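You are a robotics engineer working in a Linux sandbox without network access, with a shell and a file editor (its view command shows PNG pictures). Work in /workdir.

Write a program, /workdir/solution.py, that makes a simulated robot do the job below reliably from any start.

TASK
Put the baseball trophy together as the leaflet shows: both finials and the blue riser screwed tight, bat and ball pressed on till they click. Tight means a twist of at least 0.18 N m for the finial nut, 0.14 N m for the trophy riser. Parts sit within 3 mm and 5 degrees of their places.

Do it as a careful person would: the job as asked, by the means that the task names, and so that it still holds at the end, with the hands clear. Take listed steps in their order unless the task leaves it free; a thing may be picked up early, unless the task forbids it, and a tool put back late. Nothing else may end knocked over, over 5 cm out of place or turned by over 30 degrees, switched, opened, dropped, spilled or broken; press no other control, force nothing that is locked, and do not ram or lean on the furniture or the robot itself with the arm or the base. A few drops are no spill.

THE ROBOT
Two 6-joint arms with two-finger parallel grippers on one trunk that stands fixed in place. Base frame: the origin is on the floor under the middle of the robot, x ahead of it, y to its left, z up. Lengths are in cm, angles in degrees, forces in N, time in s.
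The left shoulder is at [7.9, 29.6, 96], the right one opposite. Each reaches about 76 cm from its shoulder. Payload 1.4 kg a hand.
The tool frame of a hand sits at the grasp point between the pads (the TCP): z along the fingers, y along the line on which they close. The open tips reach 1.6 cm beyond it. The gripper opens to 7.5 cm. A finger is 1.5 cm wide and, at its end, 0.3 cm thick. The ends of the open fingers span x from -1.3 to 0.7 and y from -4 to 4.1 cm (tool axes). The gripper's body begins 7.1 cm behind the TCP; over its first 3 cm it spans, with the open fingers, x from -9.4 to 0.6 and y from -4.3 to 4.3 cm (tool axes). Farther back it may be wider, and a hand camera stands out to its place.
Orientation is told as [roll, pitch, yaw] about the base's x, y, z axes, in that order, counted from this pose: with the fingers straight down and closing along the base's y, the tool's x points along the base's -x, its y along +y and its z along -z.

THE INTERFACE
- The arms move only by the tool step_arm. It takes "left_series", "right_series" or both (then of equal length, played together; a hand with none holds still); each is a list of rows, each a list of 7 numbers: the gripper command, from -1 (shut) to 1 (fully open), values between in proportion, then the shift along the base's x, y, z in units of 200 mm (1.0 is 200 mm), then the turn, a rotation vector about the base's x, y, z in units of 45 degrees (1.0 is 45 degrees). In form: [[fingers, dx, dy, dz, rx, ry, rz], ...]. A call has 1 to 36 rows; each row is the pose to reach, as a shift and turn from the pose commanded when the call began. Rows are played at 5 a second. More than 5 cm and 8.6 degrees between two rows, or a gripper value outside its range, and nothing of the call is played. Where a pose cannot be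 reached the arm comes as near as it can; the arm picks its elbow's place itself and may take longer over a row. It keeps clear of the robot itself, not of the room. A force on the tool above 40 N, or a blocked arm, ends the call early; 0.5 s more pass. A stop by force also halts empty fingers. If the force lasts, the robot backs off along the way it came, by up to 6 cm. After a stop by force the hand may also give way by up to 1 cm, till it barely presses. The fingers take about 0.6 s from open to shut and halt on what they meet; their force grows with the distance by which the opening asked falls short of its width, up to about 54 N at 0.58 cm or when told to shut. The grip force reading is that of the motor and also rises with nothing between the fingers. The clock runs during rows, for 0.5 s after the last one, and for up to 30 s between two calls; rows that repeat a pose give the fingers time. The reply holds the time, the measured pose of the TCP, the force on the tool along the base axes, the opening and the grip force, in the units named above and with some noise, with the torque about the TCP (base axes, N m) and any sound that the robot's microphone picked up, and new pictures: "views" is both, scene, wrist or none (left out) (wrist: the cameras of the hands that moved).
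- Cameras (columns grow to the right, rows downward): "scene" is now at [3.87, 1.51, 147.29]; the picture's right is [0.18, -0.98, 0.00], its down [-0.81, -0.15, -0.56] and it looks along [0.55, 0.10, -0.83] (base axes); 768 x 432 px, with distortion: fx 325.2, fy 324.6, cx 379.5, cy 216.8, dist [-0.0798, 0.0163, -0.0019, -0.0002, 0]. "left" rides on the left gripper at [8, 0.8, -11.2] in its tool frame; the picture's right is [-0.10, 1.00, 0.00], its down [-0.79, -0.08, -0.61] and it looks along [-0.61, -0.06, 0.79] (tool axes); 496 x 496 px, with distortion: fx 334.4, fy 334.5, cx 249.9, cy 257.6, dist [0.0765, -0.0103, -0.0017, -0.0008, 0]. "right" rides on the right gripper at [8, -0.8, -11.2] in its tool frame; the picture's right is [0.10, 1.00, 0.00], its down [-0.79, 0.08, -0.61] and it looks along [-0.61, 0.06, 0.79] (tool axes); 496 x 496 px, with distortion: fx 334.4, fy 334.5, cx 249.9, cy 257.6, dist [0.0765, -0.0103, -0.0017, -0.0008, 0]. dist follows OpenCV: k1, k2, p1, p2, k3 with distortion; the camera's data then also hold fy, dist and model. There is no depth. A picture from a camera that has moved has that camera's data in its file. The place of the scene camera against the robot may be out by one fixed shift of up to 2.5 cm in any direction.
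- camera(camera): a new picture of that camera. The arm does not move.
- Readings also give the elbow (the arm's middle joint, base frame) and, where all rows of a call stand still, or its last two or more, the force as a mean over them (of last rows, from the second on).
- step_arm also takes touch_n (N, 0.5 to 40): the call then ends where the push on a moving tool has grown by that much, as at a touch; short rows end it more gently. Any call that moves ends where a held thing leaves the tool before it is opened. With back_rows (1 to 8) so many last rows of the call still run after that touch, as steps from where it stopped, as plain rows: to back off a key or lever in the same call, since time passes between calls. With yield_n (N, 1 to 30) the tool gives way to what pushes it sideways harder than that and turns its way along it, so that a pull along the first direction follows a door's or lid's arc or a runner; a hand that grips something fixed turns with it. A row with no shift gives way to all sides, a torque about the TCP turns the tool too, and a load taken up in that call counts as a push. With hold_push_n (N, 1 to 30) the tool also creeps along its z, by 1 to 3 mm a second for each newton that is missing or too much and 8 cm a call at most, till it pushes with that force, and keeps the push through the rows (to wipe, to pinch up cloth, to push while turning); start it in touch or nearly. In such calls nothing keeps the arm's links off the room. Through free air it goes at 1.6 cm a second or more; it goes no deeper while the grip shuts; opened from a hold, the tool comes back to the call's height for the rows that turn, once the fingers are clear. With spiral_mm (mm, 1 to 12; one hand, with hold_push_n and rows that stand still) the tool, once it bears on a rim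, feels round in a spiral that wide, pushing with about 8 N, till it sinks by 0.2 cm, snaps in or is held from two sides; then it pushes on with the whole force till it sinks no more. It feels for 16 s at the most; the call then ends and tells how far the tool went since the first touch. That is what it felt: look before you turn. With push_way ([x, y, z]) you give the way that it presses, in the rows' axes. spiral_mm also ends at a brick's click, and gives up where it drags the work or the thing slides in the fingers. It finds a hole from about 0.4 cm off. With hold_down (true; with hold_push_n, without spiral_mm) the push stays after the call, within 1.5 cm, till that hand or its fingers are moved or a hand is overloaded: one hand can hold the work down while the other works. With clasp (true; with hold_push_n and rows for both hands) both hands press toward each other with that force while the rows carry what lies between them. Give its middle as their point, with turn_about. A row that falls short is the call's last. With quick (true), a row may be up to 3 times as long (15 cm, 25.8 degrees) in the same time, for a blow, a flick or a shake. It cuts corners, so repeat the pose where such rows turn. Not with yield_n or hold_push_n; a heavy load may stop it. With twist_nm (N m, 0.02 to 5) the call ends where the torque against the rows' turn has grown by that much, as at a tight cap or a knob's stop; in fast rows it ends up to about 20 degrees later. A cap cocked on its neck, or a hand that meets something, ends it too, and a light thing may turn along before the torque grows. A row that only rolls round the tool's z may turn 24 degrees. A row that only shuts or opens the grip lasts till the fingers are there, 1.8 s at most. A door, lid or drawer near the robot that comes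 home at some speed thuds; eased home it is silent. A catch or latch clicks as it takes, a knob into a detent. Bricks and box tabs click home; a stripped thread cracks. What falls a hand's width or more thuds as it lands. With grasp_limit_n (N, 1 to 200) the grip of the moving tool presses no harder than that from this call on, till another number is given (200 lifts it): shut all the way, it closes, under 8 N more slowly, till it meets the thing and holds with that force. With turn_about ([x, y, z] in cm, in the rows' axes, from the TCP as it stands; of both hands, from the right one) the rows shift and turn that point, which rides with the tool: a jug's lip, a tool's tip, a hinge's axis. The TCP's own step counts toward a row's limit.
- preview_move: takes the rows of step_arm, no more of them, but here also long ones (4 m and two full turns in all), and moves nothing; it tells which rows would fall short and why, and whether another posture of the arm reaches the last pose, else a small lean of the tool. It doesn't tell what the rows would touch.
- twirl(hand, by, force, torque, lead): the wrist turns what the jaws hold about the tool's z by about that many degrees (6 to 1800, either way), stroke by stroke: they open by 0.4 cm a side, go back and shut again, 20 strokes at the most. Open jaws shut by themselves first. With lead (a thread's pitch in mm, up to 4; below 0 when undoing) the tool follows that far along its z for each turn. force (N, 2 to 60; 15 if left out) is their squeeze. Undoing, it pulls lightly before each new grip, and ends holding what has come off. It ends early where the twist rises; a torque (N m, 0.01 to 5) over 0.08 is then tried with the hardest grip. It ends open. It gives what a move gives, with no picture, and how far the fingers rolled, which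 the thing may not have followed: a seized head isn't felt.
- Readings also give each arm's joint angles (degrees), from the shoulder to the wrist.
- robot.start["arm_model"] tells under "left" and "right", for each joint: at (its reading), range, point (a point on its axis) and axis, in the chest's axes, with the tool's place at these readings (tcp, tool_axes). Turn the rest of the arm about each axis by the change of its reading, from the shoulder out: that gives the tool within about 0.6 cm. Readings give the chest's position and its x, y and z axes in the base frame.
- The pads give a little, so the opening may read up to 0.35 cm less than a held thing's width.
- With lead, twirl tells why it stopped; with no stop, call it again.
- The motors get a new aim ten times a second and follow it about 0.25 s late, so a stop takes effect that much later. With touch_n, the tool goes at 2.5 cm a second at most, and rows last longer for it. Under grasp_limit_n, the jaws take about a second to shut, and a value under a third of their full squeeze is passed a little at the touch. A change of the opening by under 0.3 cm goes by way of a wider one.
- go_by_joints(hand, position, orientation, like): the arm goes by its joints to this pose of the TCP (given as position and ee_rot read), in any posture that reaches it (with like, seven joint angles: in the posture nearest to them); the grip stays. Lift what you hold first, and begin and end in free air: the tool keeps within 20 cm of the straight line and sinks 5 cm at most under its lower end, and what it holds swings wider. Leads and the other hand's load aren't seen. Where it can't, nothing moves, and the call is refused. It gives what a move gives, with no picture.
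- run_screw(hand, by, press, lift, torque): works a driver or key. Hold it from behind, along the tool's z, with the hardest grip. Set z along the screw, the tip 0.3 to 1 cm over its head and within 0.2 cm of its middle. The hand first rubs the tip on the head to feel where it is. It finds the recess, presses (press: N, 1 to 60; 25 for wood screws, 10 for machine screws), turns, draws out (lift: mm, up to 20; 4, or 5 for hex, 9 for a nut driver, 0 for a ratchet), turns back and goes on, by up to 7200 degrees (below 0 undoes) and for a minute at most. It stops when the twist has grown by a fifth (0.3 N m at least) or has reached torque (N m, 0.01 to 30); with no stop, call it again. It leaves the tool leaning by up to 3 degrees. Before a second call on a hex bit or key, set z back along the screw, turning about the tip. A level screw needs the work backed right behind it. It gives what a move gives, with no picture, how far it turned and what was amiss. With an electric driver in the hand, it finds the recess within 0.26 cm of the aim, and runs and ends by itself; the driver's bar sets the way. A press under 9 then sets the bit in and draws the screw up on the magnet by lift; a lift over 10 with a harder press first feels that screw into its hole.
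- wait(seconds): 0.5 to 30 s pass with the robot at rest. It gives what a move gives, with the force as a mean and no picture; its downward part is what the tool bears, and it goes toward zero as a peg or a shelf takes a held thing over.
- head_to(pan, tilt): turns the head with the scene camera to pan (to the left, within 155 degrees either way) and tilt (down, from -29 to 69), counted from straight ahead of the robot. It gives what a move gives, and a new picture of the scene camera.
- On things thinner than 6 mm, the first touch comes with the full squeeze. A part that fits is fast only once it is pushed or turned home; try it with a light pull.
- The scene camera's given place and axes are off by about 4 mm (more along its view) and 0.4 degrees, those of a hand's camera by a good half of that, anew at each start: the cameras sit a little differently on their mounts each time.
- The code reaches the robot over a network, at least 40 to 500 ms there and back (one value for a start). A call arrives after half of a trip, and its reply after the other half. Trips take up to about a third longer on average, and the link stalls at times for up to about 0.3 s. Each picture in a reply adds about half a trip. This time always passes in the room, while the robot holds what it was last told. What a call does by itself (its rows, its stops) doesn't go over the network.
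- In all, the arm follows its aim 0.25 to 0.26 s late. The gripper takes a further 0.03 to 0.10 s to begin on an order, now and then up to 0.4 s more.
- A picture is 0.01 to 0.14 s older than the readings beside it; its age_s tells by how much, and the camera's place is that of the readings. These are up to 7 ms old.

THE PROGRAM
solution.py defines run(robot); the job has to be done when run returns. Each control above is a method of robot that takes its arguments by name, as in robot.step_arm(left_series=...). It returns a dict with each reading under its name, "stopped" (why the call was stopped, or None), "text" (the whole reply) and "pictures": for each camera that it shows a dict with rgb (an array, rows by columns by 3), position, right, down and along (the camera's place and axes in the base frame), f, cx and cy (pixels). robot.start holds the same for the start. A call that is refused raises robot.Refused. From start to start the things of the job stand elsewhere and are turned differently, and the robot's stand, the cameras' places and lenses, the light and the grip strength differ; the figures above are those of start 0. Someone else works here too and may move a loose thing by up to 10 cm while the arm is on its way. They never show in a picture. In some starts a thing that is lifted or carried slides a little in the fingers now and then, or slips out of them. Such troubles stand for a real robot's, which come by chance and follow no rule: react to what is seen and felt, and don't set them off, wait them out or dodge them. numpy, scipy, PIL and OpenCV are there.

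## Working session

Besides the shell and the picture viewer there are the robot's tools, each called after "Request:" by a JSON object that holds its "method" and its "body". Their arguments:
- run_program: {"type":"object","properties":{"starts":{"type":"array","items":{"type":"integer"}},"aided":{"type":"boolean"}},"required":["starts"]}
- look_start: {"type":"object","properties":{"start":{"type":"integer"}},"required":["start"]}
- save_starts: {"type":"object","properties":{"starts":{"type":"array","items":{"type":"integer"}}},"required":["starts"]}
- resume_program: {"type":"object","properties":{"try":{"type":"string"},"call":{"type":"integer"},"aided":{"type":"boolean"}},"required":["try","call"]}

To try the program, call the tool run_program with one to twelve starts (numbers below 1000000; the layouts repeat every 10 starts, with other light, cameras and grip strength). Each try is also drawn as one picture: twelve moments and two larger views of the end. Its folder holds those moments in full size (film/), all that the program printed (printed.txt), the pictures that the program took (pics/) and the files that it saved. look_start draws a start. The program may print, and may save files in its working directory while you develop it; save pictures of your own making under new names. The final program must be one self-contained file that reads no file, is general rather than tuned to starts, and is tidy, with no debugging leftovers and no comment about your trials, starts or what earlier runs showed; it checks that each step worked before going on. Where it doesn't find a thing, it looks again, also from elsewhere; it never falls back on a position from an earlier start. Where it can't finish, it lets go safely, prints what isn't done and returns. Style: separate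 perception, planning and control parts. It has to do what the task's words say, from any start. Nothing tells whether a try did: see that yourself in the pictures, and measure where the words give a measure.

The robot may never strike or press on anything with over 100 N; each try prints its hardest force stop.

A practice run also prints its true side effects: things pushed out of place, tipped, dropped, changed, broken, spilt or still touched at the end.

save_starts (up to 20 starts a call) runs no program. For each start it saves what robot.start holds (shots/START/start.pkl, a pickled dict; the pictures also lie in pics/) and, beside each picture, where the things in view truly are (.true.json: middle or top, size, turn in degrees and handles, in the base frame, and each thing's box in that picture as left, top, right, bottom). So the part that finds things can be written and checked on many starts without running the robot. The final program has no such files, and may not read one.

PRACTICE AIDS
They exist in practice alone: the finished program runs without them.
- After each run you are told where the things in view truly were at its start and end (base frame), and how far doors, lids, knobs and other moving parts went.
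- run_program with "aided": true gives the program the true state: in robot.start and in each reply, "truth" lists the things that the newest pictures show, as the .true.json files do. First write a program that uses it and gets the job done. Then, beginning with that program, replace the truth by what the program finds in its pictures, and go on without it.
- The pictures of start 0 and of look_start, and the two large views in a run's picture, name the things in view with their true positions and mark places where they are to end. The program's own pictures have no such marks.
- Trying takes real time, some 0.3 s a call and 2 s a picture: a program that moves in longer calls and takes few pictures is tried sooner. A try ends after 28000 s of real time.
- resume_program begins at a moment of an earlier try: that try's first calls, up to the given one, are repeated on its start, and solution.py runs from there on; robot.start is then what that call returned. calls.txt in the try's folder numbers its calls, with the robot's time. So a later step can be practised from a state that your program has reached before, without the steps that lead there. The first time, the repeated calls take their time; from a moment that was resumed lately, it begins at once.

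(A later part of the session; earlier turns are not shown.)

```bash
        return self.reply
''','''from refusal
        self.heard += " ".join(line for line in self.reply["text"].splitlines() if "heard" in line)
        return self.reply
''')
s=s.replace('''        self.kinematics = Kinematics(side)
        self.play = np.array([0.35, 1.25, 0.95, 0.72, 0.58, 0.7])
''','''        self.kinematics = KINEMATICS[side]
''')
s=s.replace('''    def reading(self, name):''','''    @staticmethod
    def play(q):
        """The shoulder's play grows with the load that it bears."""
        return np.array([0.36, 0.72 + 1.15 * abs(np.sin(np.radians(q[1]))), 0.9, 0.88, 0.72, 0.75])

    def reading(self, name):''')
s=s.replace("commands.append(before + way * self.play)","commands.append(before + way * self.play(q))")
s=s.replace("< 2 * self.play + 0.5)","< 2 * self.play(ended) + 0.5)")
s=s.replace("commands[-1] - ended, way * self.play)","commands[-1] - ended, way * self.play(ended))")
s=s.replace('''        above = shifted(goal, UP * rise)
        down = np.array([self.kinematics.joints(above), *self.line(goal, 0.5, above)])
''','''        above = shifted(goal, UP * rise)
        lead_in = self.line(above, 1.5)
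        down = np.array([lead_in[-1], *self.line(goal, 0.5, above)])
''')
s=s.replace("np.maximum(1.1 - abs(travel), 0)","np.maximum([0.8, 1.4, 1.4, 1.3, 1.1, 1.1] - abs(travel), 0)")
s=s.replace("[*self.line(above, 1.5)[:-1], down[0], *down]","[*lead_in[:-1], down[0], *down]")
s=s.replace('''    def settle(self, goal, within=0.12, rounds=3, rise=1.5):
        for _ in range(rounds):
            self.approach(goal, rise)
            if np.linalg.norm(difference(goal, self.tool())[:3]) < within:
                return
''','''    def settle(self, goal, within, rounds=3):
        """Approaches a pose till the hand is within that many cm of it, or nearly twice as many up or down."""
        for _ in range(rounds):
            self.approach(goal)
            if np.linalg.norm(difference(goal, self.tool())[:3] * [1, 1, 0.55]) < within:
                return

    def feel_in(self, force, spiral):
        """Lowers what the hand holds and feels round in a spiral of so many mm till it sinks."""
        rows = [[self.opening / FULL_OPENING * 2 - 1] + [0.0] * 6] * 3
        self.link.call("step_arm", **{f"{self.side}_series": rows}, hold_push_n=force, spiral_mm=spiral, push_way=[0, 0, -1])
        self.lead, self.way = np.zeros(6), np.zeros(6)
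''')
open(p,'w').write(s)
E
cat > src/f_job.py <<'E'


class Hand:
    """The skills of one hand. Each raises Trouble where it doesn't work out."""

    STROKE = 222.0
    STROKE_FORCE = {"finial": 13, "riser": 10}

    def __init__(self, arm, world, planner):
        self.arm, self.side, self.world, self.planner = arm, arm.side, world, planner
        self.hold, self.grip = None, None
        self.calibrated = False

    # ---- moving and looking

    def points(self):
        points = hand_points(max(self.arm.opening, self.arm.width()))
        return points if self.hold is None else np.vstack([points, Body(self.hold.part.kind, self.grip).corners()[::3]])

    def check_hold(self):
        if self.hold is not None and self.arm.width() < min(0.25, self.hold.grip.width / 2):
            kind, self.hold = self.hold.part.kind, None
            raise Trouble(f"the {kind} slipped out of the fingers")

    def travel(self, goal):
        for _ in range(3):
            played = self.arm.follow(self.planner.route(self.side, self.arm.tool(), goal, self.points()))
            if not played:
                self.arm.follow([], touching=True, still=2)
            self.check_hold()
            if played or np.linalg.norm(difference(goal, self.arm.tool())[:3]) < 2:
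                return
        raise Trouble(f"the {self.side} arm was held up on its way")

    def rise(self, height):
        goal = self.planner.over(self.side, self.arm.tool(), height)
        self.arm.follow(self.arm.line(goal, 1.2))
        self.check_hold()

    def park(self):
        sign = SIDES[self.side]
        goal = pose([22, 52 * sign, 99], hand_rotation(50 * sign, 10))
        if np.linalg.norm(difference(goal, self.arm.tool())[:3]) > 5:
            self.travel(goal)

    def sight(self):
        """Looks at the trophy and at what the hand holds. Returns the tool's pose in the base's frame."""
        self.view = self.arm.look()
        self.check_hold()
        if self.hold is None:
            return self.world.sight(self.view, reach=40 if self.calibrated else 80)
        self.grip = self.world.measure_grip(self.view, self.hold.part, self.grip)
        return self.world.sight(self.view, self.hold.part, self.grip)

    def calibrate(self, turns=(0, 35, -35)):
        """Learns how the hand truly stands, by looking at the trophy from several sides."""
        looks = 0
        for turned in turns:
            tool = self.planner.viewpoint(self.side, self.world.trophy()[0].position + UP * 6, turned)
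            if tool is not None:
                self.arm.opening = FULL_OPENING
                self.travel(tool)
                self.sight()
                looks += 1
        self.calibrated = self.calibrated or looks > 0

    def look_round(self, target, wanted):
        tool = self.planner.viewpoint(self.side, target, 0, (40, 34))
        if tool is not None:
            self.arm.opening = FULL_OPENING
            self.travel(tool)
            self.world.take_in(self.arm.look(), wanted)

    # ---- taking and leaving

    def _aim(self, hold):
        """The pose of the grasp, by a new look at the part."""
        if hold.part is self.world.base:
            return self.arm.tool() @ inverse(self.sight()) @ hold.relative
        self.world.locate(self.arm.look(), hold.part)
        return hold.part.pose @ hold.relative

    def take(self, hold):
        arm, part, grip = self.arm, hold.part, hold.grip
        arm.opening = grip.spread
        self.travel(hover_pose(part.pose @ hold.relative, hold.rise))
        goal = self._aim(hold)
        if np.linalg.norm(difference(hover_pose(goal, hold.rise), arm.tool())[:2]) > 0.8:
            arm.follow(arm.line(hover_pose(goal, hold.rise)))
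        arm.approach(shifted(goal, UP * 1.3))
        goal = self._aim(hold)
        arm.settle(goal, 0.17 if grip.width < 1 else 0.3)
        arm.set_fingers(0, grasp_limit_n=grip.force, still=3)
        if abs(arm.width() - grip.width) > max(0.3, 0.12 * grip.width):
            width = arm.width()
            arm.set_fingers(grip.spread)
            self.rise(hold.rise)
            raise Trouble(f"the fingers shut to {width} cm instead of holding the {part.kind}")
        self.grip = inverse(arm.tool()) @ goal @ inverse(hold.relative)
        self.grip[1, 3] *= not part.upright() or grip is SLAB_END_GRIP

    def pick(self, hold):
        self.take(hold)
        self.hold = hold
        self.world.loose.remove(hold.part)
        self.rise(2.5)

    def let_go(self, opening, rise):
        self.hold = None
        self.arm.set_fingers(opening)
        self.rise(rise)

    def put_down(self, spots):
        hold, part = self.hold, self.hold.part
        self.grip = self.world.measure_grip(self.arm.look(), part, self.grip)
        where = self.planner.landing(hold, self.grip, spots)[1]
        if where is None and part.kind in LYING:
            where = self.planner.landing(hold, self.grip, spots, upright=False)[1]
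        if where is None:
            raise Trouble(f"there is no place for the {part.kind}")
        self.travel(shifted(where, UP * 3) @ inverse(self.grip))
        self.grip = self.world.measure_grip(self.arm.look(), part, self.grip)
        goal = shifted(where, -UP * 0.4) @ inverse(self.grip)
        self.arm.approach(goal, 2.0)
        if self.arm.tool()[2, 3] > goal[2, 3] + 0.45:
            self.arm.follow(self.arm.line(shifted(self.arm.tool(), -UP * 0.6), 0.3), touching=True)
        part.pose = where
        self.let_go(hold.grip.width + 1.8, hold.rise)
        self.world.loose.append(part)

    def slide(self, plan):
        """Drags the base by its peg, or the slab by its end."""
        arm, body = self.arm, plan.hold.part
        self.take(plan.hold)
        began = arm.tool()
        path = arm.line(shifted(began, plan.shift + UP * 0.2), 0.8)
        drag = unit(plan.shift) * (4.5 if body is self.world.base else 1.0)
        arm.follow(path, push=[drag * min(1, (k + 1) / 3) for k in range(len(path))], touching=True)
        arm.follow([arm.joints()], touching=True)
        body.pose = shifted(body.pose, difference(arm.tool(), began)[:3] * [1, 1, 0])
        if body is self.world.base:
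            self.world.calibration.loosen_base(1.5, 6, body.pose)
        self.let_go(plan.hold.grip.spread, plan.hold.rise + 1)

    # ---- mounting

    def _miss(self, seen, seat):
        """How far the held part is from its seat: sideways, upward, and in degrees."""
        now = seen @ self.grip
        off = now[:3, 3] - seat[:3, 3]
        turned = np.linalg.norm(difference(now, seat)[3:]) if self.hold.part.kind == "slab" else angle_between(now[:3, 2], UP)
        return np.linalg.norm(off[:2]), off[2], turned

    def _goal(self, seen, seat, height):
        """The pose of the tool, as the arm reckons, that puts the held part so high over its seat."""
        return self.arm.tool() @ inverse(seen) @ shifted(seat, UP * height) @ inverse(self.grip)

    def _line_up(self, seat, pin):
        """Brings the held part right over its peg or rod. Returns the last sight of the tool."""
        for look in range(7):
            seen = self.sight()
            aside, height, turned = self._miss(seen, seat)
            if aside < 0.09 + 0.025 * look and pin - 0.2 < height < pin + 1.1 and turned < 1.3 + 0.3 * look:
                break
            self.arm.approach(self._goal(seen, seat, pin + (0.6 if height < pin + 1.9 and aside < 0.6 else 1.3)))
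        else:
            seen = self.sight()
        return seen

    def _press_on(self, seen, seat, feel):
        """Presses the held part on its peg, harder and harder till it snaps."""
        arm = self.arm
        arm.link.heard = ""
        goal = self._goal(seen, seat, 0.2)
        if feel:
            arm.feel_in(5, 4)
            goal = shifted(arm.tool(), -UP * 0.4)
        path = arm.line(goal, 0.25)
        arm.follow(path, touching=True)
        snapped = False
        for low, high in ((0, 10), (10, 17), (17, 22), (22, 27), (27, 31)):
            arm.follow(path[-1:] * 3, push=[-UP * force for force in np.linspace(low, high, 4)[1:]], touching=True, still=2)
            snapped = any(sound in arm.link.heard for sound in ("snap", "click"))
            if snapped or arm.link.reply["stopped"]:
                break
        arm.follow(path[-1:] * 3, push=[-UP * high * share for share in (0.6, 0.3, 0.05)], touching=True)
        return snapped or self._miss(self.sight(), seat)[1] < 0.25

    def _slip_on(self, seat, step):
        """Lets the held part find its rod or stud, and lowers it as far as it goes."""
        self.arm.feel_in(6, 6)
        seen = self.sight()
        aside, height, turned = self._miss(seen, seat)
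        if step.twist:
            return height < step.pin - 0.25 and aside < 0.3 and turned < 6
        if 0.2 < height < step.pin - 0.8:
            self.arm.follow(self.arm.line(self._goal(seen, seat, -0.4), 0.5), touching=True)
            aside, height, turned = self._miss(self.sight(), seat)
        return height < 0.6 and aside < 0.5

    def mount(self, step):
        """Puts the held part on its peg, rod or stud and lets it go."""
        hold = self.hold
        self.grip = self.world.measure_grip(self.arm.look(), hold.part, self.grip)
        seat = self.planner.seat_pose(hold, self.grip, step)[1]
        if seat is None:
            raise Trouble(f"the {step.kind} can't be brought to its seat as it is held")
        self.world.calibration.loosen_base(0.2, 0.7)
        self.travel(self.world.calibration.base() @ shifted(seat, UP * (step.pin + 2.6)) @ inverse(self.grip))
        for attempt in range(3):
            seen = self._line_up(seat, step.pin)
            try:
                home = self._press_on(seen, seat, attempt > 0) if step.kind in ("bat", "ball") else self._slip_on(seat, step)
            except Trouble:
                home = False
            if home:
                self.world.mounted.append((hold.part, seat))
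                self.let_go(hold.grip.width + 1.6, hold.rise)
                return
            self.check_hold()
            height = (inverse(self.world.calibration.base()) @ self.arm.tool() @ self.grip)[2, 3] - seat[2, 3]
            self.rise(max(step.pin + 2 - height, 1.5))
        raise Trouble(f"the {step.kind} did not go on")

    def gap_under(self, part):
        self.sight()
        return self.world.gap_under(self.view, part)

    # ---- screwing

    def _upright(self, foot, yaw):
        """The upright hand round a nut whose seat is at foot."""
        return pinch_pose(foot, foot[2] + 0.5, self.arm.kinematics.bearing(foot) + yaw, 0)

    def _circle(self, foot, start, angles, sink=0.0):
        poses = [flat_pose(foot - UP * sink * (k + 1) / len(angles), angle) @ pose(-foot) @ start for k, angle in enumerate(angles)]
        path = [self.arm.kinematics.joints(p) for p in poses]
        if any(q is None for q in path):
            raise Trouble("the nut is out of reach")
        return path

    def _turn_open_hand(self, foot, yaw, last=()):
        goal = self._upright(foot, yaw)
        now = wrapped(heading(self.arm.tool()[:, 1]) - 90 - self.arm.kinematics.bearing(foot))
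        first = last[0] if last else 0
        angles = first + (now - yaw - first) * np.linspace(1, 0, 3 + int(abs(now - yaw) / 20))[1:] ** 1.3
        self.arm.follow(self._circle(foot, goal, [*angles, *last]), quick=True)

    def _find_seat(self, step):
        return apply(self.arm.tool() @ inverse(self.sight()), step.seat)

    def _grip_nut(self, step, force):
        self.arm.set_fingers(0, grasp_limit_n=force, still=0)
        if abs(self.arm.width() - GRIPS[step.kind].width) > 0.45:
            self.arm.set_fingers(0, grasp_limit_n=force, still=2)
        if abs(self.arm.width() - GRIPS[step.kind].width) > 0.45:
            self.let_go(GRIPS[step.kind].width + 1.8, 4.5)
            raise Trouble(f"the fingers missed the {step.kind}")

    def _twist(self):
        return self.arm.reading("moment")[2]

    def _tighten(self, step, foot):
        """Turns the nut slowly in a hard grip. Tells whether it bore the twist that makes it tight, with some to spare."""
        arm, idle = self.arm, []
        self._turn_open_hand(foot, 24, last=(12, 12, 10, 8, 6))
        for angle in (4, 2, 0):
            arm.follow(self._circle(foot, self._upright(foot, 24), [angle]), touching=True)
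            idle.append(self._twist())
        self._grip_nut(step, 45)
        start, angle, twists = arm.tool(), 0.0, [0.0, 0.0]
        for _ in range(26):
            angle -= 5 if max(twists[-2:]) < 0.1 and len(twists) > 3 else 2
            arm.follow(self._circle(foot, start, [angle]), touching=True)
            twists.append(self._twist() - np.mean(idle))
            if np.median(twists[-3:]) > step.twist + 0.11 or angle < -75:
                break
        return np.median(twists[-3:]) > step.twist + 0.04

    def screw(self, step):
        """Runs a nut down stroke by stroke in a light grip, which slips before it can strain the thread, and tightens it."""
        arm, opening = self.arm, GRIPS[step.kind].width + (2.2 if step.kind == "finial" else 1.7)
        arm.opening = opening
        foot = apply(self.world.calibration.base(), step.seat)
        self.travel(shifted(self._upright(foot, 70), UP * 4.6))
        foot = self._find_seat(step)
        arm.approach(shifted(self._upright(foot, 70), UP * 1.5))
        foot = self._find_seat(step)
        arm.approach(self._upright(foot, 70))
        for stroke in range(24):
            self._turn_open_hand(foot, self.STROKE / 2)
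            self._grip_nut(step, self.STROKE_FORCE[step.kind])
            path = self._circle(foot, arm.tool(), np.linspace(0, -self.STROKE, 16)[1:], 0.06)
            push = [-UP * 2.5] * len(path) if stroke == 0 else None
            arm.follow(path, push=push, twist_nm=0.15, quick=True)
            snug = bool(arm.link.reply["stopped"]) or stroke >= 14 and stroke % 3 == 2
            arm.set_fingers(opening, still=0)
            if snug:
                tight = self._tighten(step, foot)
                arm.set_fingers(opening)
                if tight:
                    self.rise(4.6)
                    return
            if stroke % 4 == 3:
                foot = self._find_seat(step)
        self.rise(4.6)
        raise Trouble(f"the {step.kind} does not come tight")


# ======================================================================================
# The job
# ======================================================================================

class Job:
    """Takes stock of the table before each action, and does the next thing that the leaflet needs."""

    TABLE_GUESS = 75.0
    MOST_ACTIONS, MOST_TROUBLES_IN_A_ROW, MOST_SECONDS = 70, 7, 3000

    def __init__(self, robot):
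        self.link = Link(robot)
        self.calibration = Calibration(self.TABLE_GUESS)
        self.world = World(self.calibration)
        self.planner = Planner(self.world)
        self.hands = {side: Hand(Arm(self.link, side, self.calibration), self.world, self.planner) for side in SIDES}
        self.worker, self.station = None, None
        self.done = 0

    def wanted(self):
        return [step.kind for step in LEAFLET[len(self.world.mounted):]]

    def hand(self, side):
        """A hand that is ready for work, with the other out of its way."""
        for other in self.hands.values():
            if other.side != side:
                other.park()
        if not self.hands[side].calibrated:
            self.hands[side].calibrate()
        return self.hands[side]

    def look_from_head(self, pan=0, tilt=55):
        view = View(self.link.call("head_to", pan=pan, tilt=tilt)["pictures"]["scene"])
        self.calibration.place(view, "scene")
        self.world.take_in(view, self.wanted())

    def take_stock(self):
        for hand in self.hands.values():
            hand.park()
        for pan in (0, 25, -25):
            try:
                return self.look_from_head(pan)
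            except Trouble as trouble:
                print(trouble)
        raise Trouble("the table could not be made out")

    def loose(self, kind):
        """The loose parts of a kind; if the head sees none, it and the hands look again from elsewhere."""
        def found():
            return [part for part in self.world.loose if part.kind == kind]

        for pan, tilt in ((20, 62), (-20, 62), (0, 55)):
            if not found():
                self.look_from_head(pan, tilt)
        base = self.world.trophy()[0].position
        for side, shift in itertools.product((self.worker, *(set(SIDES) - {self.worker})), ([8, 0], [4, 14], [4, -14])):
            if not found():
                self.hand(side).look_round(base + [*shift, 0], self.wanted())
        if not found():
            self.world.phantoms.clear()
            raise Trouble(f"no {kind} can be found")
        return found()

    def relay(self, part, keep_off=None):
        plan = self.planner.relay(part, self.worker, keep_off, nearer=keep_off is None)
        if plan is not None:
            hand = self.hand(plan[0].side)
            hand.pick(plan[0])
            hand.put_down(plan[1])
        return plan is not None

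    def slide(self, body, shifts):
        """Drags a block, or first clears a part out of its way."""
        plan = self.planner.slide(body, shifts, self.worker)
        if plan is None:
            return False
        if plan.blockers:
            return any(self.relay(part, plan.swept) for part in plan.blockers)
        self.hand(plan.hold.side).slide(plan)
        return True

    def bring_base(self):
        if self.station is None:
            self.worker, self.station = self.planner.station()
        if not self.planner.can_screw(self.worker):
            base = self.world.trophy()[0]
            if not self.slide(base, [(self.station - base.position) * [1, 1, 0]]):
                self.station = None
                raise Trouble("the base can't be brought within reach")
            return True
        return False

    def bring_nearer(self, parts):
        """Moves one of the parts to where the working hand can take it, or else clears a neighbour away."""
        kinematics = KINEMATICS[self.worker]
        parts = sorted(parts, key=lambda part: kinematics.distance(part.position))
        if any(self.relay(part) for part in parts):
            return
        part = parts[0]
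        if part.kind == "slab":
            inward = [KINEMATICS[side].bearing(part.position) + 180 for side in SIDES]
            shifts = [length * direction(yaw + off) for length in (14, 9) for off in (0, 25, -25) for yaw in inward]
            if self.slide(part, shifts):
                return
        neighbours = sorted((other for other in self.world.loose if other is not part),
                            key=lambda other: np.linalg.norm(other.position - part.position))
        if not any(self.relay(other, part.corners()) for other in neighbours[:2]):
            raise Trouble(f"the {part.kind} can't be taken hold of")

    def act(self):
        """Does one thing toward the next step of the leaflet."""
        step, world = LEAFLET[self.done], self.world
        if len(world.mounted) == self.done:
            self.take_stock()
            if not any(hand.calibrated for hand in self.hands.values()):
                self.hand(min(SIDES, key=lambda side: KINEMATICS[side].distance(world.trophy()[0].position)))
                return
            if self.done == 0 and self.bring_base():
                return
            parts = self.loose(step.kind)
            hold = self.planner.direct_hold(self.worker, parts, step)
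            if hold is None:
                return self.bring_nearer(parts)
            hand = self.hand(self.worker)
            hand.pick(hold)
            hand.mount(step)
        hand = self.hand(self.worker)
        if step.twist:
            hand.screw(step)
        gap = hand.gap_under(world.mounted[-1][0])
        if gap is None:
            world.mounted.pop()
            raise Trouble(f"the {step.kind} is not on its seat")
        print(f"the {step.kind} is on, {gap:.2f} cm from home by the camera")
        self.done += 1

    def make_safe(self):
        """Sets down whatever a hand holds and lifts the hands clear."""
        for hand in self.hands.values():
            try:
                hand.check_hold()
                if hand.hold is not None:
                    hand.put_down(self.planner.spots(hand.hold.part, self.worker))
                elif hand.arm.opening < 1:
                    hand.let_go(hand.arm.width() + 1.8, 4.5)
            except Trouble as trouble:
                print(trouble)

    def run(self):
        troubles = 0
        for _ in range(self.MOST_ACTIONS):
            if self.done == len(LEAFLET) or troubles == self.MOST_TROUBLES_IN_A_ROW or self.link.reply["clock"] > self.MOST_SECONDS:
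                break
            try:
                self.act()
                troubles = 0
            except Trouble as trouble:
                print(trouble)
                troubles += 1
                self.make_safe()
        for hand in self.hands.values():
            try:
                hand.park()
            except Trouble as trouble:
                print(trouble)
        left = [step.kind for step in LEAFLET[self.done:]]
        print(f"not done: {', '.join(left)}" if left else "the trophy is put together")


def run(robot):
    Job(robot).run()
E
python3 - <<'E'
p='/workdir/src/d_planning.py'; s=open(p).read()
s=s.replace('''    def viewpoint(self, side, target, turned):''','''    def viewpoint(self, side, target, turned, distances=(27, 32, 38)):''').replace("itertools.product((27, 32, 38), (12,","itertools.product(distances, (12,")
s=s.replace('''    def route(self''','''    def over(self, side, tool, rise):
        return self._way_up(side, tool, tool[2, 3] + rise)[-1]

    def route(self''')
open(p,'w').write(s)
E
sed -i 's/\[a-e\]/[a-f]/' tools/dev.py; python3 tools/build.py; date
```

```text
2090 lines
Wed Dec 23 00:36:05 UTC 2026
```

```bash
cd /workdir; ls; ls src tools runs; wc -l src/*; cat src/a_geometry.py
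```

```text
old
pics
runs
shots
solution.py
src
start0
tools
view
runs:
002_start1
003_start9
004_start3
005_start3
006_start3
007_start9
008_start7
009_start18
009_start3
010_start5
011_start5
012_start5
013_start5
014_start5
015_start5
016_start5
017_start5
018_start5
019_start5
020_start5
021_start20
021_start21
021_start22
021_start23
021_start24
021_start25
021_start26
021_start27
021_start28
021_start29

src:
a_geometry.py
b_perception.py
c_survey.py
d_planning.py
e_control.py
f_job.py

tools:
build.py
calib.py
crop.py
dev.py
exlib.py
kin.py
mont.py
phys.py
plot.py
sv.py
t1.py
t2.py
t3.py
t4.py
t5.py
t6.py
t7.py
t8.py
t9.py
   382 src/a_geometry.py
   281 src/b_perception.py
   478 src/c_survey.py
   326 src/d_planning.py
   142 src/e_control.py
   480 src/f_job.py
  2089 total
"""Puts the baseball trophy together with two soft arms and three cameras.

Parts of this file: geometry, perception, planning, control, and the job itself.
Lengths are in cm, angles in degrees, forces in N; poses are 4 x 4 matrices.
"""
import itertools
from collections import namedtuple

import cv2
import numpy as np
from scipy import ndimage
from scipy.linalg import block_diag
from scipy.spatial import ConvexHull, cKDTree
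from scipy.spatial.transform import Rotation

# ======================================================================================
# Geometry: poses, the arms' kinematics, the shapes of the parts and of the hands
# ======================================================================================

UP = np.array([0.0, 0.0, 1.0])
FINGERS_DOWN = np.diag([-1.0, 1.0, -1.0])
SIDES = {"left": 1, "right": -1}


def unit(v):
    v = np.asarray(v, float)
    return v / np.maximum(np.linalg.norm(v, axis=-1, keepdims=True), 1e-9)


def turn(vector):
    """The rotation matrix of a rotation vector in degrees."""
    return Rotation.from_rotvec(np.asarray(vector, float), degrees=True).as_matrix()


def turn_of(matrix):
    return Rotation.from_matrix(matrix[:3, :3]).as_rotvec(degrees=True)


def turn_between(a, b):
    """The shortest rotation that takes direction a to direction b."""
    axis = np.cross(unit(a), unit(b))
    return turn(unit(axis) * angle_between(a, b))


def angle_between(a, b):
    return float(np.degrees(np.arccos(np.clip(unit(a) @ unit(b), -1, 1))))


def pose(position=(0, 0, 0), rotation=None):
    result = np.eye(4)
    result[:3, 3] = position
    if rotation is not None:
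        result[:3, :3] = rotation
    return result


def inverse(p):
    return pose(-p[:3, :3].T @ p[:3, 3], p[:3, :3].T)


def apply(p, points):
    return np.asarray(points, float) @ p[:3, :3].T + p[:3, 3]


def shifted(p, shift):
    return pose(p[:3, 3] + shift, p[:3, :3])


def nudged(p, step):
    """The pose shifted by step[:3] and turned about its own origin by step[3:]."""
    return pose(p[:3, 3] + step[:3], turn(step[3:]) @ p[:3, :3])


def difference(a, b):
    """The step that nudges pose b into pose a."""
    return np.r_[a[:3, 3] - b[:3, 3], turn_of(a[:3, :3] @ b[:3, :3].T)]


def flat_pose(position, yaw):
    return pose(position, turn(UP * yaw))


def heading(v):
    return float(np.degrees(np.arctan2(v[1], v[0])))


def direction(yaw):
    return np.array([np.cos(np.radians(yaw)), np.sin(np.radians(yaw)), 0.0])


def wrapped(angle, period=360.0):
    return (angle + period / 2) % period - period / 2


def hand_rotation(yaw, lean):
    """Fingers down, leaning forward by lean, with the camera looking toward yaw."""
    return turn(UP * yaw) @ turn([0, -lean, 0]) @ FINGERS_DOWN


class Kinematics:
    """One arm: yaw, shoulder, elbow, wrist pitch, wrist yaw, roll."""

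    UPPER, FORE, FORE_RISE, WRIST, HAND, HAND_OFFSET, SHOULDER = 26.4, 24.5, 6.0, 7.4, 16.63, 4.4, 2.0
    LOW = np.array([-148.0, -88, 2, -88, 2, -118])
    HIGH = np.array([173.0, 118, 175, 88, 178, 118])
    STRETCHED = 14.0

    def __init__(self, side):
        self.sign = SIDES[side]
        self.root = np.array([6.0, 30.0 * self.sign, 96.0])

    def links(self, q):
        """Elbow, wrist pitch point, wrist yaw point and the tool's pose."""
        yaw, shoulder, elbow, pitch, side, roll = np.radians(q)
        out = np.array([np.cos(yaw), -self.sign * np.sin(yaw), 0])
        across = np.array([-out[1], out[0], 0])

        def along(angle):
            return out * np.sin(angle) + UP * np.cos(angle)

        fore, hand = shoulder + elbow, shoulder + elbow + pitch
        at_elbow = self.root + self.SHOULDER * out + self.UPPER * along(shoulder)
        at_pitch = at_elbow + self.FORE * along(fore) + self.FORE_RISE * along(fore - np.pi / 2)
        at_yaw = at_pitch + self.WRIST * along(hand)
        z = along(hand) * np.sin(side) - across * self.sign * np.cos(side)
        x0 = along(hand + np.pi / 2)
        x = x0 * np.cos(roll) - self.sign * np.cross(z, x0) * np.sin(roll)
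        tool = pose(at_yaw + self.HAND * z + self.HAND_OFFSET * x, np.array([x, np.cross(z, x), z]).T)
        return at_elbow, at_pitch, at_yaw, tool

    def forward(self, q):
        return self.links(q)[3]

    def joints(self, tool):
        """Joint angles for a pose of the tool, or None where it is too far."""
        x, z = tool[:3, 0], tool[:3, 2]
        at_yaw = tool[:3, 3] - self.HAND * z - self.HAND_OFFSET * x - self.root
        yaw = np.arctan2(at_yaw[1], at_yaw[0])
        out = np.array([np.cos(yaw), np.sin(yaw), 0])
        across = np.array([-out[1], out[0], 0])
        hand = np.arctan2(z @ out, z[2]) % (2 * np.pi)
        reach = at_yaw @ out - self.SHOULDER - self.WRIST * np.sin(hand)
        rise = at_yaw[2] - self.WRIST * np.cos(hand)
        fore = np.hypot(self.FORE, self.FORE_RISE)
        cosine = (reach ** 2 + rise ** 2 - self.UPPER ** 2 - fore ** 2) / (2 * self.UPPER * fore)
        if abs(cosine) > 1:
            return None
        bend = np.arccos(cosine)
        shoulder = np.arctan2(reach, rise) - np.arctan2(fore * np.sin(bend), self.UPPER + fore * cosine)
        elbow = bend + np.arctan2(self.FORE_RISE, self.FORE)
        x0 = out * np.cos(hand) - UP * np.sin(hand)
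        roll = np.arctan2(x0 @ np.cross(x, z), x0 @ x)
        side = np.pi / 2 + self.sign * np.arcsin(np.clip(z @ across, -1, 1))
        return np.degrees([-self.sign * yaw, shoulder, elbow, hand - shoulder - elbow, side, -self.sign * roll])

    def margin(self, tool, offsets=0.0):
        """Degrees left to the nearest end of a joint; below zero the pose can't be reached."""
        q = self.joints(tool)
        if q is None:
            return -90.0
        q = q - offsets
        return float(min((q - self.LOW).min(), (self.HIGH - q).min(), (q[2] - self.STRETCHED) / 2.5))

    def jacobian(self, q):
        """cm and degrees of the tool for a degree of each joint."""
        here = self.forward(q)
        return np.array([difference(self.forward(q + step), here) for step in np.eye(6) * 0.01]).T * 100

    def bearing(self, point):
        return heading(np.asarray(point) - self.root)

    def distance(self, points):
        return np.linalg.norm((np.asarray(points) - self.root)[..., :2], axis=-1)


KINEMATICS = {side: Kinematics(side) for side in SIDES}


def edge_set(points, tangents, outward, material, outline, weight):
    """Samples on edges. outline tells that what lies outward is background."""
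    n = len(points)
    return dict(point=points, tangent=np.broadcast_to(tangents, (n, 3)), outward=np.broadcast_to(outward, (n, 3)),
                material=np.full(n, material), outline=np.broadcast_to(outline, n), weight=np.full(n, float(weight)))


def joined(sets):
    return {key: np.concatenate([s[key] for s in sets]) for key in sets[0]}


def chosen(samples, keep):
    return {key: value[keep] for key, value in samples.items()}


GOLD, RED, BLUE, WHITE, DARK, STEEL, HOLE = range(7)


class Lathe:
    """A turned solid. Its profile lists (radius, height, material of the band above)."""

    def __init__(self, profile, at=(0, 0), faceted=False, trust=1.0):
        self.r, self.z = (np.array([p[i] for p in profile], float) for i in (0, 1))
        self.material = [p[2] for p in profile]
        self.at = np.array([at[0], at[1], 0.0])
        self.faceted, self.trust = faceted, trust
        self.normals = unit(np.c_[np.diff(self.z), -np.diff(self.r)])

    def edges(self, eye, spacing):
        eye = eye - self.at
        rho, azimuth = max(np.hypot(eye[0], eye[1]), 1e-6), np.arctan2(eye[1], eye[0])
        sets = []
        for i, (nr, nz) in enumerate(self.normals):
            if abs(nr) < 0.2:
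                continue
            cosine = (nr * self.r[i] + nz * (self.z[i] - eye[2])) / (nr * rho)
            if abs(cosine) >= 1:
                continue
            dr, dz = self.r[i + 1] - self.r[i], self.z[i + 1] - self.z[i]
            count = max(1, int(np.hypot(dr, dz) / spacing))
            share = (np.arange(count)[:, None] + 0.5) / count
            for angle in azimuth + np.arccos(cosine) * np.array([1, -1]):
                out = np.array([np.cos(angle), np.sin(angle), 0])
                points = self.at + (self.r[i] + dr * share) * out + (self.z[i] + dz * share) * UP
                sets.append(edge_set(points, dr * out + dz * UP, nr * out + nz * UP, self.material[i], True,
                                     self.trust * (0.3 if self.faceted and i == 1 else 1)))
        for i in range(1, len(self.normals)):
            (r0, z0), (r1, z1) = below, above = self.normals[i - 1], self.normals[i]
            count = max(8, int(2 * np.pi * self.r[i] / spacing))
            angles = azimuth + (np.arange(count) + 0.5) * 2 * np.pi / count
            out = np.c_[np.cos(angles), np.sin(angles), np.zeros(count)]
            radial, rise = out @ eye - self.r[i], eye[2] - self.z[i]
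            faces_below, faces_above = r0 * radial + z0 * rise > 0, r1 * radial + z1 * rise > 0
            convex = r0 * z1 - z0 * r1 > 0
            outline = (faces_below != faces_above) & convex
            crease = faces_below & faces_above & (self.material[i - 1] != self.material[i])
            keep = outline | crease
            if keep.any():
                out, mean = out[keep], below + above
                material = self.material[i] if faces_above[keep].mean() > 0.5 else self.material[i - 1]
                sets.append(edge_set(self.at + self.r[i] * out + self.z[i] * UP, np.cross(UP, out),
                                     mean[0] * out + mean[1] * UP, material, outline[keep],
                                     self.trust * (0.3 if self.faceted and i <= 2 else 1)))
        return sets

    def hides(self, eye, points):
        ray, eye = points - eye, eye - self.at
        flat = np.maximum((ray[:, :2] ** 2).sum(1), 1e-9)
        nearest = -(ray[:, :2] @ eye[:2]) / flat
        gap = self.r.max() ** 2 - ((eye[:2] + nearest[:, None] * ray[:, :2]) ** 2).sum(1)
        half = np.sqrt(np.maximum(gap, 0) / flat)
        rise = np.where(abs(ray[:, 2]) < 1e-9, 1e-9, ray[:, 2])
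        ends = np.sort([(self.z[0] - eye[2]) / rise, (self.z[-1] - eye[2]) / rise], axis=0)
        first = np.maximum(np.maximum(nearest - half, ends[0]), 0)
        last = np.minimum(np.minimum(nearest + half, ends[1]), 1)
        share = first[:, None] + (last - first)[:, None] * (np.arange(14) + 0.5) / 14
        inside = eye + share[..., None] * ray[:, None]
        radius = np.interp(inside[..., 2], self.z + np.arange(len(self.z)) * 1e-6, self.r)
        deep = np.hypot(inside[..., 0], inside[..., 1]) < radius - 0.03
        return (gap > 0) & (last - first > 0.004) & deep.any(1)

    def pieces(self):
        """Convex pieces as point sets, with their materials."""
        angles = np.arange(16) * np.pi / 8
        ring = np.c_[np.cos(angles), np.sin(angles), np.zeros(16)]
        return [(np.vstack([self.at + self.r[k] * ring + self.z[k] * UP for k in (i, i + 1)]), self.material[i])
                for i in range(len(self.normals)) if self.z[i + 1] > self.z[i]]

    def clearance(self, points):
        """The distance to the solid, with whatever lies under an overhang counted as part of it."""
        local = points - self.at
        beside = np.maximum(np.hypot(local[:, :1], local[:, 1:2]) - self.r, 0)
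        beyond = np.maximum(np.maximum(local[:, 2:] - self.z, self.z[0] - local[:, 2:]), 0)
        return np.hypot(beside, beyond).min(1)


class Block:
    """A box that begins foot above its frame's origin, with round holes in its top."""

    def __init__(self, size, material, foot=0.0, holes=(), rounding=0.0):
        self.half = np.array(size, float) / 2
        self.middle = UP * (foot + self.half[2])
        self.material, self.holes, self.rounding = material, holes, rounding

    def edges(self, eye, spacing):
        sets, axes, local, core = [], np.eye(3), eye - self.middle, self.half - self.rounding
        for along, a, b in ((0, 1, 2), (1, 0, 2), (2, 0, 1)):
            count = max(2, int(2 * self.half[along] / spacing))
            run = ((np.arange(count)[:, None] + 0.5) / count * 2 - 1) * (core[along] - 0.1) * axes[along]
            for sa, sb in itertools.product((1, -1), repeat=2):
                facing = int(sa * local[a] > self.half[a]) + int(sb * local[b] > self.half[b])
                if facing:
                    corner = sa * core[a] * axes[a] + sb * core[b] * axes[b]
                    out = unit(sa * axes[a] + sb * axes[b])
                    if facing == 1:
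                        side = unit(np.cross(axes[along], local - corner))
                        out = side * np.sign(side @ out)
                    sets.append(edge_set(self.middle + corner + run + self.rounding * out, axes[along], out,
                                         self.material, facing == 1, 0.35 if facing == 2 or (b, sb) == (2, -1) else 1))
        angles = np.arange(12) * np.pi / 6
        out = np.c_[np.cos(angles), np.sin(angles), np.zeros(12)]
        for x, radius in self.holes if local[2] > self.half[2] else ():
            sets.append(edge_set(self.middle + [x, 0, self.half[2]] + radius * out, np.cross(UP, out), out, HOLE, False, 1.0))
        return sets

    def hides(self, eye, points):
        ray = points - eye
        ray = np.where(abs(ray) < 1e-9, 1e-9, ray)
        core = self.half - 0.03 - 0.3 * self.rounding
        ends = np.sort([(self.middle + s * core - eye) / ray for s in (1, -1)], axis=0)
        return np.maximum(ends[0].max(1), 0) < np.minimum(ends[1].min(1), 1)

    def pieces(self):
        return [(self.middle + self.half * np.array(list(itertools.product((1, -1), repeat=3))), self.material)]

    def clearance(self, points):
        return np.linalg.norm(np.maximum(abs(points - self.middle) - self.half, 0), axis=1)


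def turned(material, *profile, **options):
    """A Lathe of one material, shut at both ends."""
    points = [(0, profile[0][1]), *profile, (0, profile[-1][1])]
    return Lathe([(r, z, material) for r, z in points], **options)


def peg(foot, height):
    return turned(STEEL, (0.28, foot), (0.28, foot + height - 0.1), (0.18, foot + height), trust=0.5)


BASE_HEIGHT, ROD_X, ROD_TOP, PEG_HEIGHT = 3.2, 5.8, 13.9, 0.8
COLUMN_HEIGHT, SLAB_HEIGHT, STUD_HEIGHT, RISER_HEIGHT = 8.0, 1.4, 1.2, 3.56
BALL_RADIUS, BALL_MIDDLE = 2.4, 3.4

SHAPES = {
    "base": [Block((18, 8.5, BASE_HEIGHT - 0.2), DARK, foot=0.2, rounding=0.15), peg(BASE_HEIGHT, PEG_HEIGHT),
             *[turned(STEEL, (0.26, BASE_HEIGHT), (0.26, ROD_TOP - 1.5), (0.29, ROD_TOP - 1.45), (0.29, ROD_TOP - 0.15),
                      (0.17, ROD_TOP), at=(x, 0)) for x in (ROD_X, -ROD_X)]],
    "bat": [turned(GOLD, (1.4, 0), (1.4, 1.03), (0.6, 1.2), (0.6, 1.49), (0.32, 1.64), (0.34, 3.2), (0.66, 5.25),
                   (0.71, 6.85), (0.4, 7.2))],
    "column": [Lathe([(0, 0, GOLD), (1.7, 0, GOLD), (1.7, 0.55, GOLD), (1.58, 0.55, RED), (1.58, 7.45, GOLD),
                      (1.7, 7.45, GOLD), (1.7, COLUMN_HEIGHT, GOLD), (0.365, COLUMN_HEIGHT, HOLE),
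                      (0, COLUMN_HEIGHT, HOLE)])],
    "slab": [Block((16, 5.2, SLAB_HEIGHT), WHITE, holes=((ROD_X, 0.4), (-ROD_X, 0.4)), rounding=0.02),
             peg(SLAB_HEIGHT, STUD_HEIGHT)],
    "finial": [turned(GOLD, (1.29, 0), (1.29, 1.5), (0.53, 1.78), (0.865, 2.365), (0.62, 2.9), (0.1, 3.46),
                      faceted=True)],
    "riser": [turned(BLUE, (1.78, 0), (1.78, 1.49), (1.04, 2.06), (1.04, 2.84), (1.5, 3.48), (1.5, RISER_HEIGHT),
                     faceted=True),
              peg(RISER_HEIGHT, PEG_HEIGHT)],
    "ball": [turned(GOLD, (1.39, 0), (1.39, 1.4), *[(BALL_RADIUS * np.cos(a), BALL_MIDDLE + BALL_RADIUS * np.sin(a))
                                                    for a in np.radians(np.arange(-54, 90, 9))])],
}

FINGER = np.array([[0.5, 0, 1.6], [-1.1, 0, 1.7], [-2.5, 0, 0], [-5.8, 0, -4.3], [-5.8, 0, -7.1], [0.7, 0, -7.1],
                   [0.5, 0.3, 1.6], [-1.1, 0.3, 1.7], [0.7, 0.95, -1.0], [0.7, 2.5, -5.4], [0.7, 2.5, -7.1],
                   [-5.8, 2.5, -5.4], [-5.8, 2.5, -7.1]])
PALM = np.array(list(itertools.product((0.7, -9.4), (-4.4, 4.4), (-6.3, -10.5))))
CAMERA = np.array([[x, y, z] for x, z in ((9.7, -9.8), (6.3, -12.5), (11.1, -11.7), (7.7, -14.3)) for y in (-3, 3)])
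CAMERA_STALK = np.array(list(itertools.product((0.7, 7.0), (-1.0, 1.0), (-9.5, -13.0))))
WRIST = np.array(list(itertools.product((-0.3, -8.5), (-4.0, 4.0), (-10.5, -26.0))))


def finger_corners(opening):
    return [(FINGER + [0, opening / 2, 0]) * [1, s, 1] for s in (1, -1)]


def skin(corners, spacing):
    """Points that cover the surface of a convex piece."""
    points = []
    for triangle in corners[ConvexHull(corners).simplices]:
        n = 1 + int(np.linalg.norm(triangle - np.roll(triangle, 1, 0), axis=1).max() / spacing)
        points.append(np.array([(i, j, n - i - j) for i in range(n + 1) for j in range(n + 1 - i)]) / n @ triangle)
    points = np.vstack([corners, *points])
    thinned = np.unique(np.round(points / spacing), axis=0, return_index=True)[1]
    return points[np.union1d(thinned, np.arange(len(corners)))]


FINGER_SKIN = skin(FINGER, 1.1)
WRIST_SKIN = np.vstack([skin(PALM, 1.8), skin(CAMERA, 1.8), skin(CAMERA_STALK, 1.8), skin(WRIST, 3.0)])


def hand_points(opening):
    finger = FINGER_SKIN + [0, opening / 2, 0]
    return np.vstack([finger, finger * [1, -1, 1], WRIST_SKIN])
```

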